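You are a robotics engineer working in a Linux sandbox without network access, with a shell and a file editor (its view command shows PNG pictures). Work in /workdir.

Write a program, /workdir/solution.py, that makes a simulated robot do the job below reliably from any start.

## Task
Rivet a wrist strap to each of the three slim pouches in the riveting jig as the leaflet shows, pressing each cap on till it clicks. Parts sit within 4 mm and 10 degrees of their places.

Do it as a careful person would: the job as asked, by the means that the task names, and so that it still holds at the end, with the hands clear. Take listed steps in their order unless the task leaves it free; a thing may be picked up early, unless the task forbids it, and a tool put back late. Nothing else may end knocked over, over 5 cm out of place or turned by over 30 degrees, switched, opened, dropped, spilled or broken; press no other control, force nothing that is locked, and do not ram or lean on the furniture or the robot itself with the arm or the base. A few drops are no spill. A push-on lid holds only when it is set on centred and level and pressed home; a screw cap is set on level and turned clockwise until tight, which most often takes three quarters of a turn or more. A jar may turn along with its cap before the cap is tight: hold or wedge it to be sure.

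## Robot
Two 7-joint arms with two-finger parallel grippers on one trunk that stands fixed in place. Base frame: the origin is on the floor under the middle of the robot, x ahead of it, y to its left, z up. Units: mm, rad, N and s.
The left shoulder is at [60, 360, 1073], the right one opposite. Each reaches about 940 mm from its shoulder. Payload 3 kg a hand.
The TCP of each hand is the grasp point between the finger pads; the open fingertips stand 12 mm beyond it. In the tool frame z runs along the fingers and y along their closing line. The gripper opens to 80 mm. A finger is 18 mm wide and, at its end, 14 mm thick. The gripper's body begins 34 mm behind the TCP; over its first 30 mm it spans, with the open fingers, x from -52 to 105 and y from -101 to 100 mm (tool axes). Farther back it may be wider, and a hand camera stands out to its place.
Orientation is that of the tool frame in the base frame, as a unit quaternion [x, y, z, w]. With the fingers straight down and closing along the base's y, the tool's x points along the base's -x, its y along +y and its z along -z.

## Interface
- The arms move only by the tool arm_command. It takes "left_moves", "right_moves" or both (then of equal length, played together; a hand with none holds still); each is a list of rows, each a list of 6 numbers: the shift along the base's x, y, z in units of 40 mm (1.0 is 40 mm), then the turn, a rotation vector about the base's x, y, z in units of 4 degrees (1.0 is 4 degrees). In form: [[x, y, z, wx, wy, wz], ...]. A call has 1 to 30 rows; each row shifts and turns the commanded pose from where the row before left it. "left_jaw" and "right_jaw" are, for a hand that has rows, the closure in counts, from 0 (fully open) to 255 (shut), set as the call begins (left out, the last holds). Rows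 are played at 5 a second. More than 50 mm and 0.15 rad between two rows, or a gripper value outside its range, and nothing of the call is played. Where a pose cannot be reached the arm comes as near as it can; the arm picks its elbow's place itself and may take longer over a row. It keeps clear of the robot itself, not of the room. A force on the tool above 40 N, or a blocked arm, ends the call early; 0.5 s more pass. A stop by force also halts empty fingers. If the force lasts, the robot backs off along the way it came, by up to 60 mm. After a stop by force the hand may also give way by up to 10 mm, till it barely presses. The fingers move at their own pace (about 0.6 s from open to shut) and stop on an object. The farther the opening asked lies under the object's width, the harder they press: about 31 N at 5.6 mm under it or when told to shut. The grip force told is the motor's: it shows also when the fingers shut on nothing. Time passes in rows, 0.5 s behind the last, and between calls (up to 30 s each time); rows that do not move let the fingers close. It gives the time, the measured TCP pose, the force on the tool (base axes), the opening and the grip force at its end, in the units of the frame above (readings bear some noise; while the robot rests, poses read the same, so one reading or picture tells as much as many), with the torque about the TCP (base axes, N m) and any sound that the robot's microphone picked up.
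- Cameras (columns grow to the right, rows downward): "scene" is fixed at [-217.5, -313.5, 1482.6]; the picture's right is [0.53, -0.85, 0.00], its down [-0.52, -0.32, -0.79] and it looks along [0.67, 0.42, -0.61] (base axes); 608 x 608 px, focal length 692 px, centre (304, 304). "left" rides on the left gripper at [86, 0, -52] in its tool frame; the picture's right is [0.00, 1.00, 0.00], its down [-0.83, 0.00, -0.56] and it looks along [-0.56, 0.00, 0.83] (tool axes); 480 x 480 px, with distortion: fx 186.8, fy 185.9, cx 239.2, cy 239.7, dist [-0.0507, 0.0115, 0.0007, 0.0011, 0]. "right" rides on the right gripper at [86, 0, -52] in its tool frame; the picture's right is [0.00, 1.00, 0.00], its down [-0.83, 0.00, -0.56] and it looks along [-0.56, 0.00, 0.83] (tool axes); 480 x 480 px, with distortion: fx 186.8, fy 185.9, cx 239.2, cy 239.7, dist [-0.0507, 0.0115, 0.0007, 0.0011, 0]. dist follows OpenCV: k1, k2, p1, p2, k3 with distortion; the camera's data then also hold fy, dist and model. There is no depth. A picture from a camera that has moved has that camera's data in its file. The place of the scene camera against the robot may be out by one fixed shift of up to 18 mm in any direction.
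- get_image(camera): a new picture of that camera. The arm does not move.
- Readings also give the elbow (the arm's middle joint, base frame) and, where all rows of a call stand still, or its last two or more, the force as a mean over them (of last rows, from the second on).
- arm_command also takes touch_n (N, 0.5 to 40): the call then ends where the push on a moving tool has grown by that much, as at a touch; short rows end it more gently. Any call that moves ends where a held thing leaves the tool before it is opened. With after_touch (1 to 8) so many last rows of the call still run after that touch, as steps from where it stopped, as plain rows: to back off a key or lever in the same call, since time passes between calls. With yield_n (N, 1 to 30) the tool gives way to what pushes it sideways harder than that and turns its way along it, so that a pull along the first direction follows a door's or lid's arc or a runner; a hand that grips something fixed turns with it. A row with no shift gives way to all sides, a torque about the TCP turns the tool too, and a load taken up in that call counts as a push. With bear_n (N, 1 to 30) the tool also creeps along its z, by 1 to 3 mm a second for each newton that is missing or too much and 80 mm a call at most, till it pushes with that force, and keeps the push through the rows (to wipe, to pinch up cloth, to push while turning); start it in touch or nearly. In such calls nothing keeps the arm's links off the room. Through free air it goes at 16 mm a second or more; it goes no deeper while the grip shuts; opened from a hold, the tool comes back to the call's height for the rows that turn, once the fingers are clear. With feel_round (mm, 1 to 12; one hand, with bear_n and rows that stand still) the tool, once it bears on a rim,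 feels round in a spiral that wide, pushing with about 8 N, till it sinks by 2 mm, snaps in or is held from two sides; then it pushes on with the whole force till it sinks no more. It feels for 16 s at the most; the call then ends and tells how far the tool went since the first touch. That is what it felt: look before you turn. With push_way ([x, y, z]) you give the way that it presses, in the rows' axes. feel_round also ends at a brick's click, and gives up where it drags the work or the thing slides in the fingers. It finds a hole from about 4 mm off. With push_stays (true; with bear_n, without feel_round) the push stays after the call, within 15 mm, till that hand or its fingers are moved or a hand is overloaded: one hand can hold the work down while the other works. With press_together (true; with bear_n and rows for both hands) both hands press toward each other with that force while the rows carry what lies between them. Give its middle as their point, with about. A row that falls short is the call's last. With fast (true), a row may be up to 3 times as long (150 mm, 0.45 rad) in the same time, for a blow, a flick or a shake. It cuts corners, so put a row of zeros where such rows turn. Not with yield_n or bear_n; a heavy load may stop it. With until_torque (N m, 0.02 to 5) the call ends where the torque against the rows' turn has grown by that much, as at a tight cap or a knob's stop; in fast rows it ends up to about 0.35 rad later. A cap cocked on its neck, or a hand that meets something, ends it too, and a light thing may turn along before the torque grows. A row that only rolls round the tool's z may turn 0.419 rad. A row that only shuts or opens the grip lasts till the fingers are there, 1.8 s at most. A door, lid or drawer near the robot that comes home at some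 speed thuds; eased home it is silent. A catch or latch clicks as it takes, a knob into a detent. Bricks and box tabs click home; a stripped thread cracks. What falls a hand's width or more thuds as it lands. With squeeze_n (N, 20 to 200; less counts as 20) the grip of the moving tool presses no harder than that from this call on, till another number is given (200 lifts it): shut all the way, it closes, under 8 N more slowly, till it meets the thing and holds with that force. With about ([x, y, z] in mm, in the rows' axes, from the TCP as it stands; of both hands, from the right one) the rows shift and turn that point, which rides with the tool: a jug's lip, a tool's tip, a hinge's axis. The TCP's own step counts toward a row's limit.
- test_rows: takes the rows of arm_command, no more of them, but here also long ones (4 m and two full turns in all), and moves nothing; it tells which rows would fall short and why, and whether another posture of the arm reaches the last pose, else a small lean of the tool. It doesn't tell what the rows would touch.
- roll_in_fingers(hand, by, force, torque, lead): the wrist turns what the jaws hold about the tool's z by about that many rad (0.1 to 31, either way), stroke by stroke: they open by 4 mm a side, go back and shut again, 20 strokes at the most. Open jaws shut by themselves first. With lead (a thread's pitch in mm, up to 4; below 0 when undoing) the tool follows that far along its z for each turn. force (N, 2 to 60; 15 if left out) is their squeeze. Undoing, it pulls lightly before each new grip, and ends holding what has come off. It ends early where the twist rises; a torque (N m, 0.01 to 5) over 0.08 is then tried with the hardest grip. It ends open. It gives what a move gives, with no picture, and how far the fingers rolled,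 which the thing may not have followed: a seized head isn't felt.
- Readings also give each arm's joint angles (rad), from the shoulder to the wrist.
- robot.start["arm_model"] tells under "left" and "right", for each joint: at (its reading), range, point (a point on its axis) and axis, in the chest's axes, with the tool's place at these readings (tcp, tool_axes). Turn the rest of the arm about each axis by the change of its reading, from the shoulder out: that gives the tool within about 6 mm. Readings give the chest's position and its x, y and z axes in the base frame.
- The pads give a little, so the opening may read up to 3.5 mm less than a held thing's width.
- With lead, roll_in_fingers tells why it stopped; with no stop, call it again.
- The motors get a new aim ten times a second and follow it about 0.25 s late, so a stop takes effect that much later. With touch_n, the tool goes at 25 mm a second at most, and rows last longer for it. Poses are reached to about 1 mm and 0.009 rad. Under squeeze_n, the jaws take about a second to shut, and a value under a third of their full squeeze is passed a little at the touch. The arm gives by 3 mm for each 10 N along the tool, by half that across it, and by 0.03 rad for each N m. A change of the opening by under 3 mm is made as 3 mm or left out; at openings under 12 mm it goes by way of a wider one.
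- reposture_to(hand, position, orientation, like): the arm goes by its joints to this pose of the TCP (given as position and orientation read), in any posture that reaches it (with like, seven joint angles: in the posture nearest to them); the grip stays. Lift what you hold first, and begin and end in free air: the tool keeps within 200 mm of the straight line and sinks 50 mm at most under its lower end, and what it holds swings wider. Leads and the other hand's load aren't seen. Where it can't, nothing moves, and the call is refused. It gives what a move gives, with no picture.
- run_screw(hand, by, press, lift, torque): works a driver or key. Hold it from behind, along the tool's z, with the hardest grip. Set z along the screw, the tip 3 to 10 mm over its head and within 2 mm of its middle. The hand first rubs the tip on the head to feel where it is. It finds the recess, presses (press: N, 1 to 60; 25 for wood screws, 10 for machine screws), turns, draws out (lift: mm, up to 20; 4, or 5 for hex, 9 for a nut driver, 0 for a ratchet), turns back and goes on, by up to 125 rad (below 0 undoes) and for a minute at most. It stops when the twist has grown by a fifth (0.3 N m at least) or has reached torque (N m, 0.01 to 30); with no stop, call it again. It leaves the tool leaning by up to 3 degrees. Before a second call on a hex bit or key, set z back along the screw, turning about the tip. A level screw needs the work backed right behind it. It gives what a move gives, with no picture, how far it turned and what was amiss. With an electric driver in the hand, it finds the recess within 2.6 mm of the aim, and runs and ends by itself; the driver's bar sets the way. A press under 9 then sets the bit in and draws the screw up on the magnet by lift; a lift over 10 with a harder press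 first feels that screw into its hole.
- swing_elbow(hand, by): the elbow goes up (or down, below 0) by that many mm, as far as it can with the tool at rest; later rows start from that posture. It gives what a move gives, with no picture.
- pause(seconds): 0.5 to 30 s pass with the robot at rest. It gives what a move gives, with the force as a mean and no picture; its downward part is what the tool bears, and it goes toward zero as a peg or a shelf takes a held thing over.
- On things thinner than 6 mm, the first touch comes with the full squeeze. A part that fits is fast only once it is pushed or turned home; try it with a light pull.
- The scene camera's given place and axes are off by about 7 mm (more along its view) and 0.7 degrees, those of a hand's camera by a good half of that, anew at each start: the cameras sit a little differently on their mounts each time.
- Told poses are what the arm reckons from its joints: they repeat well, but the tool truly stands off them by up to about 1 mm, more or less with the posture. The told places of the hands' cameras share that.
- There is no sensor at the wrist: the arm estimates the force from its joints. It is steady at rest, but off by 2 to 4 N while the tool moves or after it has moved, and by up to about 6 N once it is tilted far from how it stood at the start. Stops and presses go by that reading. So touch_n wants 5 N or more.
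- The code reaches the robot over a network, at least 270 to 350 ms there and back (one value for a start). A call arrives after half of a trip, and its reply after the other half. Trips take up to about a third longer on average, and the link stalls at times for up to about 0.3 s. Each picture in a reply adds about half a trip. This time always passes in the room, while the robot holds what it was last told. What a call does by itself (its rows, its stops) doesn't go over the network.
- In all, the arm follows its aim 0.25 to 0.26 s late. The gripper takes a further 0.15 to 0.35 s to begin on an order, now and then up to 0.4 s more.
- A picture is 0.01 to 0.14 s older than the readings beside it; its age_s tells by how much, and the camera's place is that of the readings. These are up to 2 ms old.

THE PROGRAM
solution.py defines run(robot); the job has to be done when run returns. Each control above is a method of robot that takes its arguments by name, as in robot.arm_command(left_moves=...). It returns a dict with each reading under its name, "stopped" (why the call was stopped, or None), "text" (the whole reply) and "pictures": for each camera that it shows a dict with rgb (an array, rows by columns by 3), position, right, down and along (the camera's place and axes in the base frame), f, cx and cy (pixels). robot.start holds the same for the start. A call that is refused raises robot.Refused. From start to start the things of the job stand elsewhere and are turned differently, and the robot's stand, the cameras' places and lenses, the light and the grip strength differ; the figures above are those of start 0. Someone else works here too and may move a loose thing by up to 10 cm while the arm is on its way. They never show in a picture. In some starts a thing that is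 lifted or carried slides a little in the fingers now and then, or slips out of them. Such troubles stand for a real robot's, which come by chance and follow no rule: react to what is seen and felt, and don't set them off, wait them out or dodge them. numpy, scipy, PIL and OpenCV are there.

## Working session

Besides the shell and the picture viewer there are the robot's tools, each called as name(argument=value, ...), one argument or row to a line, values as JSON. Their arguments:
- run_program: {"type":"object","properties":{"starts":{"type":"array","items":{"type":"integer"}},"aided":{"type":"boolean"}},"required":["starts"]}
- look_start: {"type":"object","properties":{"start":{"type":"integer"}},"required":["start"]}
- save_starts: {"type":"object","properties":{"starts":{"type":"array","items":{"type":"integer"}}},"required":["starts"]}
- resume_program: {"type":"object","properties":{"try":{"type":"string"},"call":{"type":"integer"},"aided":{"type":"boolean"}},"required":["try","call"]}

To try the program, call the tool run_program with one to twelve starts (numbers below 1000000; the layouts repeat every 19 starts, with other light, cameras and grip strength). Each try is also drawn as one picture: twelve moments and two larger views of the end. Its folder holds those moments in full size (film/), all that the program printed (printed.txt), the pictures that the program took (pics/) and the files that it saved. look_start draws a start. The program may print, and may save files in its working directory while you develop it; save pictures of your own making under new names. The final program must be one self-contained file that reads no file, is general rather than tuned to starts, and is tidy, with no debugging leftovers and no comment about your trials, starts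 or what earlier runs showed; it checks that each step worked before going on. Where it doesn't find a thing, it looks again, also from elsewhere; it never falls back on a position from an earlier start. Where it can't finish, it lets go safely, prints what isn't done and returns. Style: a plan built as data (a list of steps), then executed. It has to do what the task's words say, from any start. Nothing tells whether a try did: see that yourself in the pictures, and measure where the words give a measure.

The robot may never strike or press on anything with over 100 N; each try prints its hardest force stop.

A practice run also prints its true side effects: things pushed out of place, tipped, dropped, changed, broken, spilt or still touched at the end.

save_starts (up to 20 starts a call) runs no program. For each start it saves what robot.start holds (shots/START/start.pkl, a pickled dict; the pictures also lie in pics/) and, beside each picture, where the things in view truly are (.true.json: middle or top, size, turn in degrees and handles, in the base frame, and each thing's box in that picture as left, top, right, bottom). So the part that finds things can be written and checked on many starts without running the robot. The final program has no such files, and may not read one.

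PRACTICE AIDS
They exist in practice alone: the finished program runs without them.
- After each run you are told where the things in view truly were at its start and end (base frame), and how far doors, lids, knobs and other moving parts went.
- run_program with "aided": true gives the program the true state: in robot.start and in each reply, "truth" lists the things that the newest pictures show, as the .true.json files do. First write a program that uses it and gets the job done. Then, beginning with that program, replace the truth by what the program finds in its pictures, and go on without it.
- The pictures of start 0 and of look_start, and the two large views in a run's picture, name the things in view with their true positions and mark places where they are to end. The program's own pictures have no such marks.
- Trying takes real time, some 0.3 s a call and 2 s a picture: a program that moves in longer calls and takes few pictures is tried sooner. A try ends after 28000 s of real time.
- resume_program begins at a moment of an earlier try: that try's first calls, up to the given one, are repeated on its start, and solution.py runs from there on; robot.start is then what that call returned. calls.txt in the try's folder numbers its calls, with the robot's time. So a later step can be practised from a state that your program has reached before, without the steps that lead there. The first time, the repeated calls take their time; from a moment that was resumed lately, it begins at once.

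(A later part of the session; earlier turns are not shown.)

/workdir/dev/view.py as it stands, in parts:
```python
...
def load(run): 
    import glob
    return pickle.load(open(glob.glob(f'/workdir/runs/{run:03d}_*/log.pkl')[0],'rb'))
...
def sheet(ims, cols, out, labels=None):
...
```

```bash
cd /workdir; cat src/c_shapes.py src/d_hand.py src/e_room.py
```

```text
# ---------------------------------------------------------------- the things
# Each has its own frame, with z up from its underside. The pouch and the tab
# have their origin at the hole; x points away from the robot when they lie in
# the jig.

PLATE = (105.0, 150.0, 10.0)
ANVIL_X, ANVIL_YS, ANVIL_TOP, CUP_FLOOR = -45.8, (-95.0, 0.0, 95.0), 19.6, 16.8
POST_HEAD, POST_LENGTH = 3.0, 15.0
FLAP_LOW, FLAP_TOP = 9.5, 12.5
POUCH_LOW, POUCH_HIGH = (-12.6, -16.8, 0.0), (138.2, 38.7, 22.0)
POUCH_MIDDLE = (62.8, 10.95)
TAB_THICK = 3.7
CAP_PROFILE = ((6.3, 0.0), (6.3, 4.2), (5.6, 5.3), (4.2, 6.2), (2.2, 6.8), (0.0, 7.0))


def skirted(outline, eye, drop):
    """The outline of a slab: where a side faces the eye, its lower edge bounds the slab."""
    outline = outline.copy()
    outline[facing(outline, eye) > 0, 2] -= drop
    return outline


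def jig_shape(eye):
    x, y, z = PLATE
    edges = polyline([(x, y), (-x, y), (-x, -y), (x, -y)], z, ANY, 6)
    parts = [edges[facing(edges, eye) < 0.3]]
    for y in ANVIL_YS:
        parts += [circle((ANVIL_X, y, ANVIL_TOP - 0.5), 10.1, BRIGHTER, 16),
                  circle((ANVIL_X, y, ANVIL_TOP), 6.35, DARKER, 24),
                  line((-82.85, y - 10, 23.3), (-82.85, y + 10, 23.3), ANY, 2.5)]
    return np.vstack(parts)


def anvil_shape(eye):
    return np.vstack([circle((0, 0, -0.5), 10.1, BRIGHTER, 16), circle((0, 0, 0), 6.35, DARKER, 32)])


def stem_shape(eye, low=POST_HEAD + 1):
    toward = unit(np.array([eye[0], eye[1], 0.0]))
    side = 2.0 * np.array([-toward[1], toward[0], 0.0])
    top, bottom = np.array([0, 0, POST_LENGTH - 1.0]), np.array([0, 0, low])
    tip = circle((0, 0, POST_LENGTH - 0.5), 1.75, ANY, 16)
    tip = tip[tip[:, :3] @ toward < 0]
    if math.hypot(eye[0], eye[1]) < 0.45 * abs(eye[2]):
        return tip
    return np.vstack([line(side + bottom, side + top, ANY, 1.0), line(top - side, bottom - side, ANY, 1.0), tip])


def crosses(points, eye, radius, low, high):
    """Whether the lines from points to the eye pass through a cylinder about the z axis."""
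    path = points[:, None] + span(0.5, 20, 0.5)[:, None] * unit(eye - points)[:, None]
    return ((np.hypot(path[..., 0], path[..., 1]) < radius) & (path[..., 2] > low) & (path[..., 2] < high)).any(1)


def head_shape(eye):
    head = circle((0, 0, POST_HEAD if eye[2] > 0 else 0.0), 6.0, ANY, 36)
    return head[~crosses(head[:, :3], eye, 2.7, POST_HEAD, POST_LENGTH + 0.5)]


def post_shape(eye):
    stem = stem_shape(eye)
    return np.vstack([head_shape(eye), stem[~crosses(stem[:, :3], eye, 6.3, 0, POST_HEAD)]])


def cap_shape(eye):
    """The dome against what lies behind it."""
    angle = np.radians(span(0, 352.5, 7.5))
    body = np.array([(r * math.cos(a), r * math.sin(a), z) for r, z in CAP_PROFILE[:-1] for a in angle] + [(0, 0, 7.0)])
    ahead = unit(-eye)
    right = unit(np.cross(ahead, (0.001, 0.002, 1)))
    rays = body - eye
    flat = np.c_[rays @ right, rays @ np.cross(right, ahead)] / (rays @ ahead)[:, None]
    rim = body[cv2.convexHull(flat.astype(np.float32), returnPoints=False).ravel()]
    outline = np.vstack([line(a, b, ANY, 0.8) for a, b in zip(rim, np.roll(rim, -1, 0))])
    return outline[outline[:, 2] > 3.0]


def flap_shape(eye):
    (x, right, _), (_, left, _) = POUCH_LOW, POUCH_HIGH
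    edges = polyline([(11, left), (x, left), (x, right), (11, right)], FLAP_TOP, DARKER, 2.5)
    stitches = [polyline([(-10.9, y + 1), (-10.9, y - 1)], FLAP_TOP, BRIGHTER, 2) for y in span(-10.8, 34.2, 5)]
    stitches += [polyline([(-9.7, y - 1), (-9.7, y + 1)], FLAP_TOP, BRIGHTER, 2) for y in span(-10.8, 34.2, 5)]
    edges = skirted(edges, eye, FLAP_TOP - FLAP_LOW)
    edges[:, 6] = ANY
    return np.vstack([edges, circle((0, 0, FLAP_TOP), 2.9, ANY, 28), *stitches])


def pouch_shape(eye):
    (_, right, _), (end, left, _) = POUCH_LOW, POUCH_HIGH
    sides = np.vstack([polyline([(15, right), (end - 3, right)], 11.0, DARKER, 4),
                       polyline([(end - 3, left), (15, left)], 11.0, DARKER, 4)])
    return np.vstack([flap_shape(eye), sides[np.abs(facing(sides, eye)) < 0.45]])


def tab_shape(eye):
    half = [(10.7, 0), (10.7, 5), (4.5, 10.8), (0, 11.2), (-5.5, 10.9), (-13.5, 5.5), (-17.5, 5.5)]
    edges = np.vstack([polyline(half, TAB_THICK, DARKER, 1.2), polyline([(-20.6, 5), (-20.6, 0)], TAB_THICK, DARKER, 1.2),
                       polyline([(-28.9, 0), (-28.9, 3.8)], TAB_THICK, DARKER, 1.2),
                       polyline([(-33, 4), (-39, 4)], TAB_THICK, DARKER, 1.5),
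                       polyline([(-49, 4), (-56, 4)], TAB_THICK, DARKER, 1.5)])
    outline = [skirted(mirrored(edges), eye, TAB_THICK), circle((-44, 0, 4.8), 3.8, BRIGHTER, 16)]
    if unit(eye)[2] > 0.9:
        outline.append(circle((0, 0, TAB_THICK), 2.45, DARKER, 20))
    return np.vstack(outline)


# ---------------------------------------------------------------- the hands

class Trouble(Exception):
    """A step did not go as planned and has to be tried anew."""


OPEN = 80.0


class Hand:
    """One arm with its gripper and camera. Poses are (x, y, z, yaw, tilt)."""

    def __init__(self, robot, name):
        self.robot, self.name = robot, name
        self.side = 1 if name == 'left' else -1
        self.shoulder = np.array([60.0, 360.0 * self.side, 1073.0])
        self.mount = NOMINAL_MOUNT
        self.bias = np.zeros(3)
        self.reply = robot.start
        self.angles = np.zeros(2)
        self.adopt_orientation()

    def reading(self, what):
        return np.array(self.reply[f'{self.name}_{what}'], float)

    @property
    def tool(self):
        return frame(self.reading('position') + self.bias, Rotation.from_quat(self.reading('orientation')).as_matrix())

    @property
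    def pose(self):
        return np.r_[self.tool[:3, 3], self.angles]

    @property
    def opening(self):
        return float(self.reading('gripper_width'))

    def adopt_orientation(self):
        """Take the measured orientation for the commanded one, as the robot does after a stop."""
        self.aim = self.tool[:3, :3]
        yaw = heading(self.aim[:, 1]) - 90
        upright = turn(0, 0, -yaw) @ self.aim
        self.angles = np.array([self.angles[0] + wrap(yaw - self.angles[0]), -math.degrees(math.asin(upright[0, 2]))])

    def send(self, rows, opening=None, **options):
        options[f'{self.name}_moves'] = [[float(v) for v in row] for row in rows]
        if opening is not None:
            options[f'{self.name}_jaw'] = int(round(np.clip(255 * (1 - opening / OPEN), 0, 255)))
        self.reply = self.robot.arm_command(**options)
        return self.reply['stopped']

    def move(self, *poses, step=45.0, opening=None, **options):
        """Go through the poses in straight lines. Gives the reason if the robot stopped early."""
        here, axes, plan = self.pose, self.aim, []
        for pose in poses:
            change = np.array(pose, float) - here
            count = max(1, math.ceil(np.linalg.norm(change[:3]) / step), math.ceil(np.linalg.norm(change[3:]) / 7.5))
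            for k in range(1, count + 1):
                between = here + change * k / count
                turned = tool_frame(between)[:3, :3]
                spin = Rotation.from_matrix(turned @ axes.T).as_rotvec(degrees=True)
                plan.append((np.r_[change[:3] / count / 40, spin / 4], between[3:], turned))
                axes = turned
            here = here + change
        for first in range(0, len(plan), 30):
            chunk = plan[first:first + 30]
            stopped = self.send([row for row, _, _ in chunk], opening, **options)
            self.angles, self.aim = chunk[-1][1:]
            if Rotation.from_matrix(self.aim.T @ self.tool[:3, :3]).magnitude() > 0.03:
                self.adopt_orientation()
            if stopped:
                return stopped
        return None

    def go(self, *poses, **options):
        """A move through free air."""
        stopped = self.move(*poses, **options)
        if stopped or np.linalg.norm(self.pose[:3] - poses[-1][:3]) > 4:
            raise Trouble(f'the {self.name} arm did not arrive ({stopped or "out of reach"})')

    def set_jaws(self, opening, rows=3):
        self.send([np.zeros(6)] * rows, opening)

    def look(self):
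        picture = self.robot.get_image(camera=self.name)['pictures'][self.name]
        view = View(picture, self.mount, self.opening)
        self.bias = view.tool[:3, 3] - self.reading('position')
        return view


def raised(pose, by):
    return np.array(pose, float) + (0, 0, by, 0, 0)


def camera_pose(place, yaw, tilt=0.0):
    """The pose that brings the camera to a place."""
    return np.r_[place - apply(tool_frame((0, 0, 0, yaw, tilt)), NOMINAL_MOUNT[:3, 3]), yaw, tilt]


def calibrate(hand, fingers, views, jig):
    """Fit the camera's mount and the jig's place together. The fingers tie the camera to the
    tool; the jig, seen from several sides, gives the camera's true direction."""
    first = locate_fingers(fingers[0]).x
    sights = [Sight(view, jig_shape, lambda x, view=view: inverse(view.tool @ NOMINAL_MOUNT @ nudge(x)) @ jig @ level(*x[6:]))
              for view in views]
    sights += [Sight(view, lambda eye, view=view: finger_outline(view.opening),
                     lambda x: inverse(NOMINAL_MOUNT @ nudge(x)), False) for view in fingers]
    result = fit(sights, (*first, 0, 0, 0, 0), (3, 3, 3, 1, 1, 1, 8, 8, 4, 3), (6, 4, 3, 2, 1.5, 1.5))
    hand.mount = NOMINAL_MOUNT @ nudge(result.x)
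    return Found(jig @ level(*result.x[6:]), min(result.support))


# ---------------------------------------------------------------- keeping clear

Box = namedtuple('Box', 'frame low high')

LEAFLET = Box(frame((111, 0, 0), turn(0, 21.3, 0)), (0, -212, -20), (130, 212, 320))
WALL = Box(np.eye(4), (230, -2000, -100), (900, 2000, 2000))
HAND_POINTS = np.vstack([
    grid((-32, 32), span(-101, 101, 17), (-34, -65, -100)),
    grid((-52,), span(-50, 50, 20), (-34, -57, -80)),
    [(x, y, z) for x, z in ((99, -42), (106, -52), (112, -66), (90, -83), (72, -58), (55, -70)) for y in (-16, 0, 16)],
])
WRIST = 207.0


def finger_points(opening):
    one = np.vstack([grid(span(-9, 9, 4.5), (0, 4.8, 9.5, 14.3), (12, 8, 3, -3)),
                     grid((-10.5, 0, 10.5), (8, 19), (-9,)), grid((-10.5, 0, 10.5), (12, 27), (-19,)),
                     grid((-10.5, 0, 10.5), (14, 34), (-28,))]) + (0, opening / 2, 0)
    return np.vstack([one, one * (1, -1, 1)])


def wrist_centre(hand, tool):
    """Where the forearm ends, and the axis of the joint there."""
    flange = apply(tool, (0, 0, -WRIST))
    back = hand.shoulder - flange
    back[2] = 0.0
    axis = unit(np.cross(tool[:3, 2], back))
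    return flange + 88 * np.cross(axis, tool[:3, 2]), axis


def gap(points, boxes, radii=0.0):
    """Least distance of points or balls from the boxes; below zero inside."""
    least = math.inf
    for box in boxes:
        local = apply(inverse(box.frame), points)
        out = np.maximum(np.array(box.low) - local, local - np.array(box.high))
        distance = np.linalg.norm(np.maximum(out, 0), axis=-1) + np.minimum(out.max(-1), 0)
        least = min(least, float(np.min(distance - radii)))
    return least


def room_gap(hand, pose, jig, load=()):
    """How far hand, wrist and load keep from the leaflet and the wall behind the jig."""
    tool = tool_frame(pose)
    boxes = [Box(jig @ box.frame, box.low, box.high) for box in (LEAFLET, WALL)]
    centre, axis = wrist_centre(hand, tool)
    balls = np.vstack([apply(tool, grid((0,), (0,), (-130, -170, -210, -245))), centre + np.outer((-72, 0, 72), axis)])
    points = np.vstack([HAND_POINTS, finger_points(OPEN)[::7], np.reshape(load, (-1, 3))])
    return min(gap(apply(tool, points), boxes), gap(balls, boxes, np.array([48] * 4 + [56] * 3)))


def reaches(hand, pose):
    """Whether the arm takes this pose with room to spare in its elbow and wrist."""
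    centre, _ = wrist_centre(hand, tool_frame(pose))
    twist = (pose[3] - heading(centre - hand.shoulder)) * hand.side
    return 200 < np.linalg.norm(centre - hand.shoulder) < 695 and -203 < twist < 113


def travel(hand, goal, jig, height=75.0, load=(), **options):
    """Rise, cross over the things on the table and come down on the goal,
    drawing back from the leaflet on the way where that is needed."""
    start, goal = hand.pose, np.array(goal, float)
    floor = jig[2, 3] + height
    first, last = (np.r_[pose[:2], max(pose[2], floor), pose[3:]] for pose in (start, goal))
    needed = min(15.0, *(room_gap(hand, pose, jig, load) - 1 for pose in (first, last)))
    for limit in (math.inf, 60, 20, -20, -60, -110):
        way = [first] + [np.r_[min(pose[0], jig[0, 3] + limit), pose[1:]] for pose in (first, last)] + [last]
        if all(room_gap(hand, a + (b - a) * share, jig, load) >= needed
               for a, b in zip(way, way[1:]) for share in np.linspace(0, 1, 2 + int(np.linalg.norm(b - a) / 12))):
            way = [start] + way + [goal]
            hand.go(*([b for a, b in zip(way, way[1:]) if np.linalg.norm(b - a) > 0.01] or [goal]), **options)
            return
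    raise Trouble('no clear way past the leaflet')
```

```bash
cd /workdir; cat dev/mk.sh dev/rec.py dev/xc.py dev/x3.py dev/x4.py dev/ov.py dev/lib.py dev/view.py
```

```text
#!/bin/bash
cd /workdir; cat src/[a-y]_*.py dev/rec.py "$@" > solution.py; python -m py_compile solution.py && wc -l solution.py


# ======== development only
import pickle, time, traceback
np.set_printoptions(precision=2, suppress=True, linewidth=220)
LOG, FITS = [], []
class Recorder:
    def __init__(self, robot):
        self._r = robot; self.start = robot.start; self.Refused = robot.Refused
        self.truth = robot.start.get('truth'); LOG.append(('start', {}, dict(robot.start))); self.verbose = True
    def __getattr__(self, name):
        def call(**kw):
            rep = getattr(self._r, name)(**kw)
            LOG.append((name, kw, dict(rep)))
            if rep.get('truth'): self.truth = rep['truth']
            if name == 'get_image':
                for p in rep['pictures'].values(): p['index'] = len(LOG) - 1
            elif name != 'test_rows' and (self.verbose or rep.get('stopped')):
                h = 'right' if 'right_moves' in kw else 'left'
                extra = {k: v for k, v in rep.items() if not k.startswith(('left', 'right', 'chest')) and k not in ('time_s', 'text', 'pictures', 'stopped', 'truth')}
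                opts = {k: v for k, v in kw.items() if 'moves' not in k}
                print(f'  #{len(LOG)-1} t={rep["time_s"]} {h[0]}', rep[h + '_position'], 'F', rep[h + '_force'], 'w', rep[h + '_gripper_width'], opts or '', (rep['stopped'] or '')[:150], {k[:25]: str(v)[:200] for k, v in extra.items() if not k.startswith('stop')} or '')
            return rep
        return call
    def things(self, word):
        return [t for t in self.truth if word in t['name'] and 'size' in t]
_View_init = View.__init__
def _init(self, picture, mount, opening):
    _View_init(self, picture, mount, opening); self.index = picture.get('index', 0)
View.__init__ = _init
_locate = locate
def locate(views, shape, guess, spread, *a, **k):
    f = _locate(views, shape, guess, spread, *a, **k)
    FITS.append(dict(views=[(v.index, v.mount, v.opening) for v in views], shape=shape.__name__, guess=guess, spread=spread, a=a, k=k, frame=f.frame, support=f.support))
    print(f'  fit{len(FITS)-1} {shape.__name__} pics {[v.index for v in views]} at', f.frame[:3, 3], f'yaw {yaw_of(f.frame):.1f} lean {lean_of(f.frame):.1f} moved', f.frame[:3, 3] - guess[:3, 3], f'support {f.support:.2f}')
    return f
def dev_run(robot, body):
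    rec = Recorder(robot)
    try:
        body(rec)
    except Exception:
        traceback.print_exc(); print(traceback.format_exc())
    finally:
        pickle.dump(dict(log=LOG, fits=FITS), open('log.pkl', 'wb'))
def cal(hand, jig):
    views = []
    for p, yaw, tilt in (((-85, 0, 200), 0, 0), ((-60, -30, 120), 30, 15), ((-110, 30, 110), -30, 0)):
        hand.go(camera_pose(apply(jig, p), yaw, tilt)); views.append(hand.look())
    f = calibrate(hand, views, views, jig)
    m = inverse(NOMINAL_MOUNT) @ hand.mount
    print('cal', f.frame[:3, 3], yaw_of(f.frame), f.support, m[:3, 3], Rotation.from_matrix(m[:3, :3]).as_rotvec(degrees=True), 'bias', hand.bias)
    return f.frame
def show(r, word):
    print('   truth', [(t['centre'], t['yaw'], t['tilt']) for t in r.things(word)])
def nearest(r, word, c):
    return min(r.things(word), key=lambda t: apart(t['centre'], c))
XY = (1.5, 1.5, FIXED, FIXED, FIXED, FIXED)
XYA = (1.5, 1.5, FIXED, FIXED, FIXED, 3)
def run(robot): dev_run(robot, body)
def body(r):
    L, R = Hand(r, 'left'), Hand(r, 'right')
    j = r.things('jig')[0]['centre']; jig = level(j[0], j[1], 740)
    R.go((430, -520, 1000, 0, 0))
    jig = cal(L, jig); T = jig[2, 3]
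    a = apply(jig, (ANVIL_X, 0, ANVIL_TOP))
    def pose_for(p, held, yaw=0):
        return np.r_[np.array(p) - tool_frame((0, 0, 0, yaw, 0))[:3, :3] @ held[:3, 3], yaw, 0]
    # post
    c = (289, 116)
    grip = np.array([c[0] + 5, c[1], T + 16, 0, 0])
    travel(L, raised(grip, 22), jig, opening=20); v = L.look()
    p = locate([v], post_shape, level(c[0], c[1], T), XY, 4).frame
    grip[:2] = p[0, 3] + 5, p[1, 3]
    L.go(grip, step=10); L.set_jaws(0, 4); held = inverse(L.tool) @ p
    travel(L, pose_for(a + (0, 0, 14), held), jig, 57, step=25); v = L.look()
    a = locate([v], anvil_shape, level(*a), XY).frame[:3, 3]
    held = inverse(v.tool) @ locate([v], head_shape, v.tool @ held, XY).frame
    L.go(pose_for(a + (0, 0, 1), held), step=5)
    L.send([np.zeros(6)] * 3, bear_n=8, feel_round=3); print('end', apply(L.tool, held[:3, 3]) - a)
    L.set_jaws(20); L.go(raised(L.pose, 22), step=10); v = L.look(); show(r, 'post')
    post = locate([v], post_shape, level(a[0], a[1], T + CUP_FLOOR), XY).frame
    # pouch
    c = (453, 487)
    for k in range(3):
        t = nearest(r, 'pouch', c); c = t['centre']
        p = level(*c[:2], T, wrap(t['yaw'] + 180)) @ level(-POUCH_MIDDLE[0], -POUCH_MIDDLE[1], 0)
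        grip = np.r_[apply(p, (55, POUCH_MIDDLE[1], 15)), yaw_of(p), 0]
        travel(L, raised(grip, 35), jig, opening=76); v = L.look()
        if apart(nearest(r, 'pouch', c)['centre'], c) < 3: break
    p = locate([v], pouch_shape, p, XYA, 4).frame
    grip = np.r_[apply(p, (55, POUCH_MIDDLE[1], 15)), yaw_of(p), 0]
    L.go(grip, step=12); L.set_jaws(0, 5); v = L.look()
    held = inverse(v.tool) @ locate([v], flap_shape, p, (2, 2, 1, 1, 1, 3)).frame
    goal = post[:3, 3].copy(); goal[2] = T + PLATE[2]
    travel(L, pose_for(goal + (0, 0, 26), held), jig, 65, step=25); v = L.look()
    held = inverse(v.tool) @ locate([v], flap_shape, v.tool @ held, (2, 2, 1, 1, 1, 3)).frame
    print('held', held[:3, 3]); show(r, 'pouch')
    yaw = L.pose[3] - yaw_of(L.tool @ held)
    L.go(pose_for(goal + (0, 0, 15), held, yaw), step=5); v = L.look()
    held = inverse(v.tool) @ locate([v], flap_shape, v.tool @ held, (2, 2, 1, 1, 1, 3)).frame
    L.move(pose_for(goal + (0, 0, -3), held, yaw), step=1.5, touch_n=6); print('end', apply(L.tool, held[:3, 3]) - goal)
    v = L.look(); locate([v], flap_shape, v.tool @ held, (2, 2, 1, 1, 1, 3))
    L.set_jaws(70); L.go(raised(L.pose, 35), step=10); v = L.look(); show(r, 'pouch'); show(r, 'post')
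    pouch = locate([v], pouch_shape, level(*goal), XYA).frame
    # tab
    c = (346, 9)
    t = nearest(r, 'tab', c); c = t['centre']
    p = level(*c[:2], T + 21, wrap(t['yaw'] + 180)) @ level(22.5, 0, 0)
    travel(L, camera_pose(apply(p, (-20, 0, 95)), yaw_of(p)), jig, opening=32); v0 = L.look()
    p = locate([v0], tab_shape, p, XYA, 4).frame
    grip = np.r_[apply(p, (-1, 0, 12.3)), yaw_of(p), 0]
    travel(L, raised(grip, 15), jig); v1 = L.look()
    locate([v1], tab_shape, p, XYA)
    p = locate([v0, v1], tab_shape, p, (1, 1, 1, 1, 1, 2)).frame
    L.go(grip, step=6); L.set_jaws(0, 4); v = L.look()
    held = inverse(v.tool) @ locate([v], tab_shape, p, XYA).frame; print('held', held[:3, 3])
    goal = pouch[:3, 3] + (0, 0, FLAP_TOP)
    L.go(raised(L.pose, 20), step=8); v = L.look(); show(r, 'tab')
    locate([v], tab_shape, v.tool @ held, (1, 1, 1, FIXED, 5, 2))
    travel(L, pose_for(goal + (0, 0, 25), held), jig, 85, step=25); v = L.look(); show(r, 'tab'); r.get_image(camera='scene')
    locate([v], tab_shape, v.tool @ held, (1, 1, 1, FIXED, 5, 2))
    L.go(pose_for(goal + (0, 0, 11), held), step=5); v = L.look()
    L.send([np.zeros(6)] * 3, bear_n=8, feel_round=3); print('end', apply(L.tool, held[:3, 3]) - goal)
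    v = L.look(); show(r, 'tab')
    L.set_jaws(34); L.go(raised(L.pose, 25), step=10); v = L.look(); show(r, 'tab'); show(r, 'post')
    locate([v], tab_shape, level(*goal), XYA)
    travel(L, camera_pose(goal + (-20, 0, 95), 0), jig); v = L.look()
    tab = locate([v], tab_shape, level(*goal), XYA).frame
    # cap
    t = nearest(r, 'cap', (465, 17)); c = t['centre']
    p = level(*c[:2], T + 19)
    travel(L, camera_pose(apply(p, (-20, 0, 95)), 0), jig, opening=26); v0 = L.look()
    p = locate([v0], cap_shape, p, XY, 4).frame
    grip = np.r_[apply(p, (0, 0, 13)), 0, 0]
    travel(L, raised(grip, 20), jig); v1 = L.look()
    locate([v1], cap_shape, p, XY)
    L.go(grip, step=6); L.look(); L.set_jaws(0, 4); v = L.look(); held = inverse(v.tool) @ p
    locate([v], cap_shape, p, XY)
    L.go(raised(L.pose, 20), step=5); L.look()
    goal = tab[:3, 3] + (0, 0, TAB_THICK)
    travel(L, pose_for(goal + (0, 0, 22), held), jig, 65, step=25); v = L.look(); show(r, 'cap')
    locate([v], cap_shape, v.tool @ held, XY)
    L.go(pose_for(goal + (0, 0, 7), held), step=5); v = L.look()
    L.move(pose_for(goal + (0, 0, -3), held), step=1, touch_n=6); print('touch', apply(L.tool, held[:3, 3]) - goal)
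    v = L.look(); show(r, 'cap')
    for k in range(12):
        L.send([(0, 0, -1 / 40, 0, 0, 0), np.zeros(6), np.zeros(6)]); print('press', apply(L.tool, held[:3, 3]) - goal, L.reading('mean force'))
        if L.reading('force')[2] > 30: break
    v = L.look(); show(r, 'cap')
    L.go(raised(L.pose, 0.01), step=5) 
    L.set_jaws(26); L.move(raised(L.pose, 30), step=5); L.look()
    for w in ('post', 'pouch', 'tab', 'cap'): show(r, w)
    travel(L, camera_pose(goal + (-20, 0, 95), 0), jig); v = L.look()
def body(r):
    L = Hand(r, 'left')
    L.mount = NOMINAL_MOUNT @ nudge((0.33, -1.03, 6.32, 0.16, -0.51, -0.13)); jig = level(464.9, 265.4, 739.9); T = 739.9
    def pose_for(p, held, yaw=0):
        return np.r_[np.array(p) - tool_frame((0, 0, 0, yaw, 0))[:3, :3] @ held[:3, 3], yaw, 0]
    def all4():
        L.look(); print('   truth', [(w, nearest(r, w, (430, 265))['centre'], nearest(r, w, (430, 265))['tilt']) for w in ('post', 'pouch', 'tab', 'cap')])
    v1 = L.look()
    p = locate([v1], cap_shape, level(464.5, 17, T + 19), XY).frame
    grip = np.r_[apply(p, (0, 0, 14.5)), 0, 0]
    L.go(grip, step=6); L.set_jaws(0, 4); v = L.look(); held = inverse(v.tool) @ p
    L.go(raised(L.pose, 20), step=5)
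    goal = np.array([419.1, 265.0, T + 26.5])
    travel(L, pose_for(goal + (0, 0, 22), held), jig, 65, step=25)
    L.go(pose_for(goal + (0, 0, 7), held), step=5)
    L.move(pose_for(goal + (0, 0, -5), held), step=1, touch_n=5); print('touch', apply(L.tool, held[:3, 3]) - goal)
    L.set_jaws(24); L.go(raised(L.pose, 16), step=6); all4()
    L.go((goal[0], goal[1], T + 52, 0, 0), opening=0); L.set_jaws(0); all4()
    L.move((goal[0], goal[1], T + 40, 0, 0), step=1, touch_n=5)
    n = 0
    for k in range(16):
        L.send([(0, 0, -1 / 40, 0, 0, 0), np.zeros(6), np.zeros(6)]); n += 1
        if L.reading('force')[2] > 33: break
    all4()
    for k in range(n // 2 + 3): L.send([(0, 0, 1 / 40, 0, 0, 0)] * 2)
    L.go(raised(L.pose, 12), step=6, opening=24); all4()
    L.go((goal[0], goal[1], T + 41, 0, 0), step=6); L.set_jaws(0, 4)
    for k in range(8): L.send([(0, 0, 1.1 / 40, 0, 0, 0), np.zeros(6), np.zeros(6)])
    all4()
from lib import *
import sys,glob
def getlog(run,start=None):
    return pickle.load(open(sorted(glob.glob(f'/workdir/runs/{run:03d}_*/log.pkl'))[0],'rb'))
def getview(D,i,mount,opening,hand=None):
    P=D['log'][i][2]['pictures']; v=View(list(P.values())[0] if hand is None else P[hand],mount,opening); v.index=i; return v
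def fitpics(D,ks,size=370,gain=1.5,raw=False):
    ims=[];lab=[]
    for k in ks:
        f=D['fits'][k]
        for (i,m,o) in f['views']:
            v=getview(D,i,m,o); placed=inverse(v.camera)@f['frame']
            out=globals()[f['shape']](inverse(placed)[:3,3])
            ims.append(overlay(v,[(out,placed)],None,size,gain)); lab.append(f"{k} {f['shape']} pic{i} {f['support']:.2f}")
    return ims,lab
if __name__=='__main__':
    D=getlog(int(sys.argv[1])); ks=[int(a) for a in sys.argv[2:]] or range(len(D['fits']))
    ims,lab=fitpics(D,ks); sheet(ims,5,'a.png',lab)
import glob as _g
for _f in sorted(_g.glob('/workdir/src/[a-y]_*.py')):
    exec(compile(open(_f).read(), _f, 'exec'))
import pickle
from view import *
np.set_printoptions(precision=2,suppress=True,linewidth=200)
def overlay(view, items, box=None, s=5, gain=1.5, pad=12):
    marks=[]
    for k,(outline,placed) in enumerate(items):
        uv,n=trace(view,outline,placed)
        ok=view.shows(uv)
        marks+= [(u,v,[(255,0,0),(0,255,0),(255,255,0),(0,255,255)][k%4] if o else (255,0,255)) for (u,v),o in zip(uv,ok)]
    if box is None:
        a=np.array([m[:2] for m in marks]); c=(a.min(0)+a.max(0))/2; r=int((a.max(0)-a.min(0)).max()/2+pad)
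        box=(int(c[0]-r),int(c[1]-r),int(c[0]+r),int(c[1]+r))
        if s>50: s=s/(2*r)
    import view as V
    return V.grid(view.rgb,box,s,gain,0,marks)
grid=lambda *r: np.array(list(itertools.product(*r)),float)
import pickle, sys, numpy as np
from PIL import Image, ImageDraw
def load(run): 
    import glob
    return pickle.load(open(glob.glob(f'/workdir/runs/{run:03d}_*/log.pkl')[0],'rb'))
def pic(L,i):
    return list(L[i]['pictures'].values())[0]
def sheet(ims, cols, out, labels=None):
    ims=[Image.fromarray(i) if isinstance(i,np.ndarray) else i for i in ims]
    w=max(i.size[0] for i in ims); h=max(i.size[1] for i in ims)
    W=Image.new('RGB',(w*cols,h*((len(ims)+cols-1)//cols)))
    d=ImageDraw.Draw(W)
    for k,i in enumerate(ims):
        W.paste(i,((k%cols)*w,(k//cols)*h))
        if labels: d.text(((k%cols)*w+3,(k//cols)*h+3),str(labels[k]),fill=(255,255,0))
    W.save('/workdir/tmp/'+out)
def crop(rgb,box,s,gain=1.):
    im=Image.fromarray(np.clip(rgb*gain,0,255).astype(np.uint8)).crop(box)
    return im.resize((int(im.size[0]*s),int(im.size[1]*s)),Image.BICUBIC)
def grid(rgb,box,s,gain=1.,step=5,marks=None,lines=None):
    im=crop(rgb,box,s,gain); d=ImageDraw.Draw(im)
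    f=lambda u,v:((u+.5-box[0])*s,(v+.5-box[1])*s)
    if step:
        for u in range((box[0]//step+1)*step,box[2],step):
            x=f(u,0)[0]; d.line([(x,0),(x,6)],fill=(255,255,0))
            if u%(2*step)==0: d.text((x-8,8),str(u),fill=(255,255,0))
        for v in range((box[1]//step+1)*step,box[3],step):
            y=f(0,v)[1]; d.line([(0,y),(6,y)],fill=(255,255,0))
            if v%(2*step)==0: d.text((8,y-5),str(v),fill=(255,255,0))
    for m in (marks if marks is not None else []):
        x,y=f(*m[:2]); d.ellipse([x-1,y-1,x+1,y+1],fill=(255,0,0) if len(m)<3 else m[2])
    for l in (lines or []):
        d.line([f(*p) for p in l],fill=(0,255,0))
    return im
```

View /workdir/start0/pics/000_scene.png

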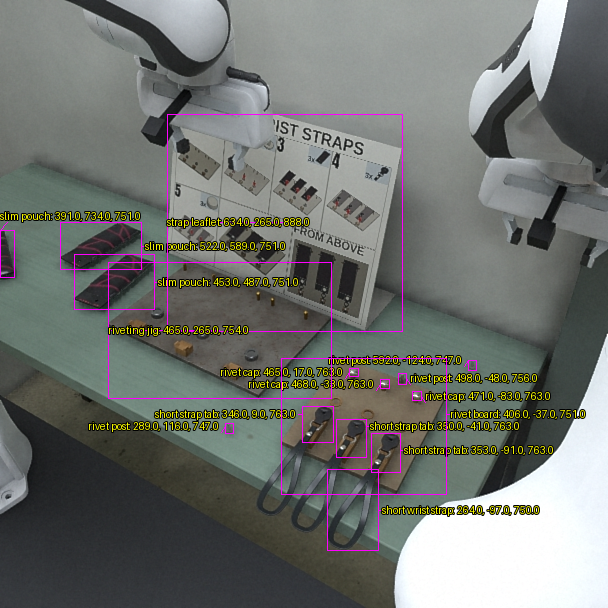

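```bash
cd /workdir; cat dev/geo.py; ls shots/0 shots/0/pics; python -c "
import json;print(json.dumps(json.load(open('shots/0/pics/000_scene.true.json')))[:5000])"; ls runs runs/009*
```

```text
import numpy as np, cv2
from scipy.spatial.transform import Rotation as Rot
np.set_printoptions(precision=3,suppress=True,linewidth=200)
class Cam:
    def __init__(s,p,R=None,t=None):
        s.p=p; s.rgb=p['rgb']
        if R is None:
            R=np.stack([p['right'],p['down'],p['along']],1); u,_,v=np.linalg.svd(R); R=u@v; t=np.array(p['position'],float)
        s.R=R; s.t=t
        s.K=np.array([[p['f'],0,p['cx']],[0,p.get('fy',p['f']),p['cy']],[0,0,1.]]); s.d=np.array(p.get('dist',np.zeros(5)),float)
    def moved(s,v):
        return Cam(s.p,s.R@Rot.from_rotvec(v[3:6]).as_matrix(), s.t+s.R@v[:3])
    def proj(s,P):
        Q=(np.asarray(P,float)-s.t)@s.R
        x=Q[...,0]/Q[...,2]; y=Q[...,1]/Q[...,2]; r=x*x+y*y; k1,k2,p1,p2,k3=s.d
        g=1+r*(k1+r*(k2+r*k3))
        return np.stack([s.K[0,0]*(x*g+2*p1*x*y+p2*(r+2*x*x))+s.K[0,2], s.K[1,1]*(y*g+p1*(r+2*y*y)+2*p2*x*y)+s.K[1,2]],-1)
    def ray(s,uv):
        uv=np.asarray(uv,float)
        n=cv2.undistortPointsIter(uv.reshape(-1,1,2),s.K,s.d,None,None,(3,30,1e-9)).reshape(uv.shape)
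        return np.concatenate([n,np.ones(n.shape[:-1]+(1,))],-1)@s.R.T
    def plane(s,uv,z):
        d=s.ray(uv); return s.t+d*((z-s.t[2])/d[...,2])[...,None]
    def ortho(s,x0,x1,y0,y1,z,k,img=None):
        # rows: x descending, cols: y descending (as the robot sees it)
        xs=x1-(np.arange(int((x1-x0)*k))+.5)/k; ys=y1-(np.arange(int((y1-y0)*k))+.5)/k
        X,Y=np.meshgrid(xs,ys,indexing='ij'); P=np.stack([X,Y,np.full_like(X,z)],-1)
        uv=s.proj(P).astype(np.float32)
        Q=(P-s.t)@s.R; bad=(Q[...,2]<5)|(np.hypot(Q[...,0],Q[...,1])>2.2*Q[...,2]); uv[bad]=-10
        return cv2.remap(s.rgb if img is None else img,uv[...,0],uv[...,1],cv2.INTER_CUBIC), uv
def tool(e,h):
    return Rot.from_quat(e[h+'_orientation']).as_matrix(), np.array(e[h+'_position'],float)
from PIL import Image, ImageDraw
def orthogrid(c,x0,x1,y0,y1,z,k,gain=1.6,step=5):
    o=np.clip(c.ortho(x0,x1,y0,y1,z,k)[0]*gain,0,255).astype(np.uint8); im=Image.fromarray(o); d=ImageDraw.Draw(im)
    for x in range(int(np.ceil(x0/step))*step,int(x1)+1,step):
        for y in range(int(np.ceil(y0/step))*step,int(y1)+1,step):
            u,v=(y1-y)*k-.5,(x1-x)*k-.5; d.ellipse([u-1,v-1,u+1,v+1],fill=(0,255,255) if x%10==0 and y%10==0 else (0,120,255))
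        if x%10==0: d.text((2,(x1-x)*k-5),str(x),fill=(255,255,0))
    for y in range(int(np.ceil(y0/10))*10,int(y1)+1,10): d.text(((y1-y)*k-8,2),str(y),fill=(255,255,0))
    d.text((5,im.size[1]-12),f'z={z}',fill=(255,0,0))
    return im
VL0=np.r_[0.529,-1.179,6.554,np.radians([0.137,-0.53,-0.139])]
def local(c,cx,cy,yaw):
    Rz=Rot.from_euler('z',-yaw,degrees=True).as_matrix()
    return Cam(c.p,Rz@c.R,Rz@(c.t-[cx,cy,0]))
shots/0:
pics
start.pkl

shots/0/pics:
000_left.json
000_left.png
000_left.true.json
000_right.json
000_right.png
000_right.true.json
000_scene.json
000_scene.png
000_scene.true.json
{"time_s": 0.0, "things": [{"name": "rivet post", "centre": [289.0, 116.0, 747.0], "size": [12.0, 12.0, 15.0], "yaw": -100.0, "tilt": 0, "foot_top_z": [740.0, 755.0], "box": [225, 423, 233, 433]}, {"name": "slim pouch", "centre": [453.0, 487.0, 751.0], "size": [151.0, 56.0, 22.0], "yaw": -175.0, "tilt": 0, "foot_top_z": [740.0, 762.0], "box": [74, 254, 154, 309]}, {"name": "short strap tab", "centre": [346.0, 9.0, 763.0], "size": [67.0, 22.0, 5.0], "yaw": -176.0, "tilt": 0, "foot_top_z": [761.0, 766.0], "box": [302, 406, 333, 442]}, {"name": "rivet post", "centre": [592.0, -124.0, 747.0], "size": [12.0, 12.0, 15.0], "yaw": 124.0, "tilt": 0, "foot_top_z": [740.0, 755.0], "box": [468, 360, 476, 370]}, {"name": "slim pouch", "centre": [522.0, 589.0, 751.0], "size": [151.0, 56.0, 22.0], "yaw": 176.0, "tilt": 0, "foot_top_z": [740.0, 762.0], "box": [60, 222, 141, 269]}, {"name": "short strap tab", "centre": [350.0, -41.0, 763.0], "size": [67.0, 22.0, 5.0], "yaw": -176.0, "tilt": 0, "foot_top_z": [761.0, 766.0], "box": [336, 419, 366, 457]}, {"name": "rivet post", "centre": [498.0, -48.0, 756.0], "size": [12.0, 12.0, 15.0], "yaw": -77.0, "tilt": 0, "foot_top_z": [749.0, 764.0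], "box": [398, 373, 406, 384]}, {"name": "slim pouch", "centre": [391.0, 734.0, 751.0], "size": [151.0, 56.0, 22.0], "yaw": 57.0, "tilt": 0, "foot_top_z": [740.0, 762.0], "box": [0, 230, 14, 277]}, {"name": "short strap tab", "centre": [353.0, -91.0, 763.0], "size": [67.0, 22.0, 5.0], "yaw": -176.0, "tilt": 0, "foot_top_z": [761.0, 766.0], "box": [371, 433, 400, 472]}, {"name": "rivet cap", "centre": [465.0, 17.0, 763.0], "size": [13.0, 13.0, 7.0], "yaw": -86.0, "tilt": 0, "foot_top_z": [759.0, 766.0], "box": [349, 368, 358, 376]}, {"name": "rivet cap", "centre": [468.0, -33.0, 763.0], "size": [13.0, 13.0, 7.0], "yaw": -86.0, "tilt": 0, "foot_top_z": [759.0, 766.0], "box": [380, 379, 389, 388]}, {"name": "rivet cap", "centre": [471.0, -83.0, 763.0], "size": [13.0, 13.0, 7.0], "yaw": -86.0, "tilt": 0, "foot_top_z": [759.0, 766.0], "box": [412, 391, 421, 400]}, {"name": "strap leaflet", "centre": [634.0, 265.0, 888.0], "size": [420.0, 115.0, 296.0], "yaw": -90.0, "tilt": 0, "foot_top_z": [740.0, 1036.0], "box": [167, 114, 402, 331]}, {"name": "riveting jig", "centre": [465.0, 265.0, 754.0], "size": [300.0, 210.0, 28.0], "yaw": -90.0, "tilt": 0, "foot_top_z": [740.0, 768.0], "box": [108, 262, 331, 398]}, {"name": "rivet board", "centre": [406.0, -37.0, 751.0], "size": [170.0, 190.0, 22.0], "yaw": -86.0, "tilt": 0, "foot_top_z": [740.0, 762.0], "box": [281, 358, 446, 494]}, {"name": "short wrist strap", "centre": [264.0, -97.0, 750.0], "corners": [[215.0, -92.0, 739.0], [216.0, -108.0, 739.0], [318.0, -96.0, 764.0], [317.0, -91.0, 764.0]], "top_z": 764.0, "box": [327, 469, 378, 550]}]}
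runs:
002_start0
003_start0
004_start0
005_start0
006_start0
007_start0
008_start0
009_start0
010_start0
011_start0

runs/009_start0:
calls.txt
film
film.png
log.pkl
pics
printed.txt
solution.py
```

```bash
cd /workdir; cat > dev/lay.py <<'E'
import json,glob,pickle,numpy as np
def truth(s):
    T={}
    for f in glob.glob(f'/workdir/shots/{s}/pics/*.true.json'):
        for t in json.load(open(f))['things']:
            T[(t['name'],tuple(t['centre']))]=t
    return list(T.values())
if __name__=='__main__':
  for s in range(19):
    T=truth(s); j=[t for t in T if 'jig' in t['name']][0]; J=np.array(j['centre'][:2])
    st=pickle.load(open(f'/workdir/shots/{s}/start.pkl','rb'))
    b=[t for t in T if 'board' in t['name']][0]
    print(s,'jig',J,j['yaw'],'board',(np.array(b['centre'][:2])-J),b['yaw']+90,'L',st['left_position'],'R',st['right_position'])
    print('    posts',[(tuple(int(v) for v in np.array(t['centre'][:2])-J),int(t['centre'][2]),t['tilt']) for t in T if 'post' in t['name']])
    print('    pouch',[(tuple(int(v) for v in np.array(t['centre'][:2])-J),int((t['yaw']+360)%360-180),int(t['centre'][2])) for t in T if 'pouch' in t['name']])
E
python dev/lay.py
```

```text
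0 jig [465. 265.] -90.0 board [ -59. -302.] 4.0 L [466.5, 262.1, 1049.9] R [584.9, -190.0, 995.2]
    posts [((-176, -149), 747, 0), ((127, -389), 747, 0), ((33, -313), 756, 0)]
    pouch [((-12, 222), 5, 751), ((57, 324), -4, 751), ((-74, 469), -123, 751)]
1 jig [465. 215.] -90.0 board [  -3. -294.] 0.0 L [542.4, 172.2, 998.9] R [445.1, -192.8, 1034.0]
    posts [((185, -364), 747, 0), ((-151, -48), 747, 0), ((23, -448), 747, 0)]
    pouch [((-50, 228), -8, 751), ((48, 317), 1, 751), ((-66, 507), 4, 751)]
2 jig [465.  65.] -90.0 board [ -44. -337.] 15.0 L [609.4, 0.7, 1015.4] R [463.2, -387.8, 1013.0]
    posts [((-23, -226), 744, 109), ((129, -344), 747, 0), ((-139, -277), 756, 0)]
    pouch [((125, 283), 17, 751), ((-96, 278), 174, 751), ((-34, 445), -8, 751)]
3 jig [465. 115.] -90.0 board [  25. -305.] 0.0 L [406.0, 59.9, 1049.5] R [561.1, -365.4, 1049.4]
    posts [((158, -358), 747, 0), ((-188, -312), 747, 0), ((17, -180), 747, 0)]
    pouch [((-76, 221), -11, 751), ((71, 328), -15, 751), ((-16, 482), 16, 751)]
4 jig [465.  65.] -90.0 board [ -30. -310.] 5.0 L [407.9, 47.9, 1074.6] R [403.9, -425.3, 1057.2]
    posts [((-84, -430), 747, 0), ((-22, -187), 747, 0), ((78, -244), 744, 109)]
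    pouch [((-38, 223), -8, 751), ((124, 337), -9, 751), ((-111, 439), -4, 751)]
5 jig [465. 115.] -90.0 board [   4. -317.] -3.0 L [562.5, 99.2, 1059.2] R [543.2, -341.0, 1057.8]
    posts [((100, -441), 747, 0), ((54, -218), 744, 109), ((-159, -139), 747, 0)]
    pouch [((17, 208), 0, 751), ((128, 337), 6, 751), ((94, 471), 106, 751)]
6 jig [515. 165.] -90.0 board [  25. -305.] 0.0 L [535.2, 146.0, 1021.1] R [587.4, -353.0, 991.1]
    posts [((194, -242), 747, 0), ((-9, -432), 747, 0), ((35, -426), 747, 0)]
    pouch [((-62, 214), 13, 751), ((-68, 329), 10, 751), ((-80, 452), 153, 751)]
7 jig [515.  65.] -90.0 board [  30. -336.] -2.0 L [478.5, 79.5, 986.6] R [539.2, -417.3, 989.5]
    posts [((77, -206), 747, 0), ((18, -186), 747, 0), ((57, -310), 756, 0)]
    pouch [((-11, 212), 5, 751), ((-88, 434), -69, 751), ((125, 453), -29, 751)]
8 jig [465. 165.] -90.0 board [  -8. -305.] 3.0 L [635.1, 161.4, 1071.6] R [601.5, -303.3, 1003.4]
    posts [((-23, -178), 747, 0), ((9, -447), 747, 0), ((119, -294), 747, 0)]
    pouch [((19, 214), 0, 751), ((32, 344), -147, 751), ((11, 498), 19, 751)]
9 jig [615. 115.] -90.0 board [ -57. -282.] -6.0 L [630.2, 186.1, 997.0] R [543.8, -252.1, 1000.1]
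    posts [((-169, 10), 747, 0), ((78, -380), 747, 0)]
    pouch [((8, 238), 11, 751), ((102, 379), -78, 751), ((-87, 404), 71, 751)]
10 jig [565. 165.] -90.0 board [  50. -345.] -12.0 L [499.8, 127.2, 1005.1] R [602.0, -277.7, 1041.7]
    posts [((-148, -393), 747, 0), ((-15, -181), 747, 0), ((147, -328), 756, 0)]
    pouch [((-76, 224), 176, 751), ((-88, 346), 13, 751), ((114, 384), -111, 751)]
11 jig [515. 115.] -90.0 board [ -92. -317.] 6.0 L [479.1, 76.6, 998.0] R [564.7, -273.9, 1015.4]
    posts [((-62, -236), 756, 0), ((15, -265), 744, 109), ((67, -193), 747, 0)]
    pouch [((-34, 227), 13, 751), ((126, 329), 6, 751), ((62, 461), -128, 751)]
12 jig [515. 215.] -90.0 board [ -42. -275.] 17.0 L [581.6, 214.8, 1007.1] R [472.1, -261.1, 1043.2]
    posts [((42, -408), 747, 0), ((-105, -444), 747, 0), ((-55, -209), 756, 0)]
    pouch [((13, 231), 4, 751), ((18, 333), 16, 751), ((78, 476), 41, 751)]Traceback (most recent call last):
  File "/workdir/dev/lay.py", line 12, in <module>
    b=[t for t in T if 'board' in t['name']][0]
      ~~~~~~~~~~~~~~~~~~~~~~~~~~~~~~~~~~~~~~^^^
IndexError: list index out of range
```

```bash
cd /workdir/dev; python -c "
from view import *
import pickle
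ims=[];lab=[]
for s in (0,2,6):
    st=pickle.load(open(f'/workdir/shots/{s}/start.pkl','rb'))
    for c in ('scene','left','right'):
        ims.append(Image.fromarray(st['pictures'][c]['rgb']).resize((560,560)));lab.append(f'{s} {c}')
sheet(ims,3,'a.png',lab)"
```

```text
(no output)
```

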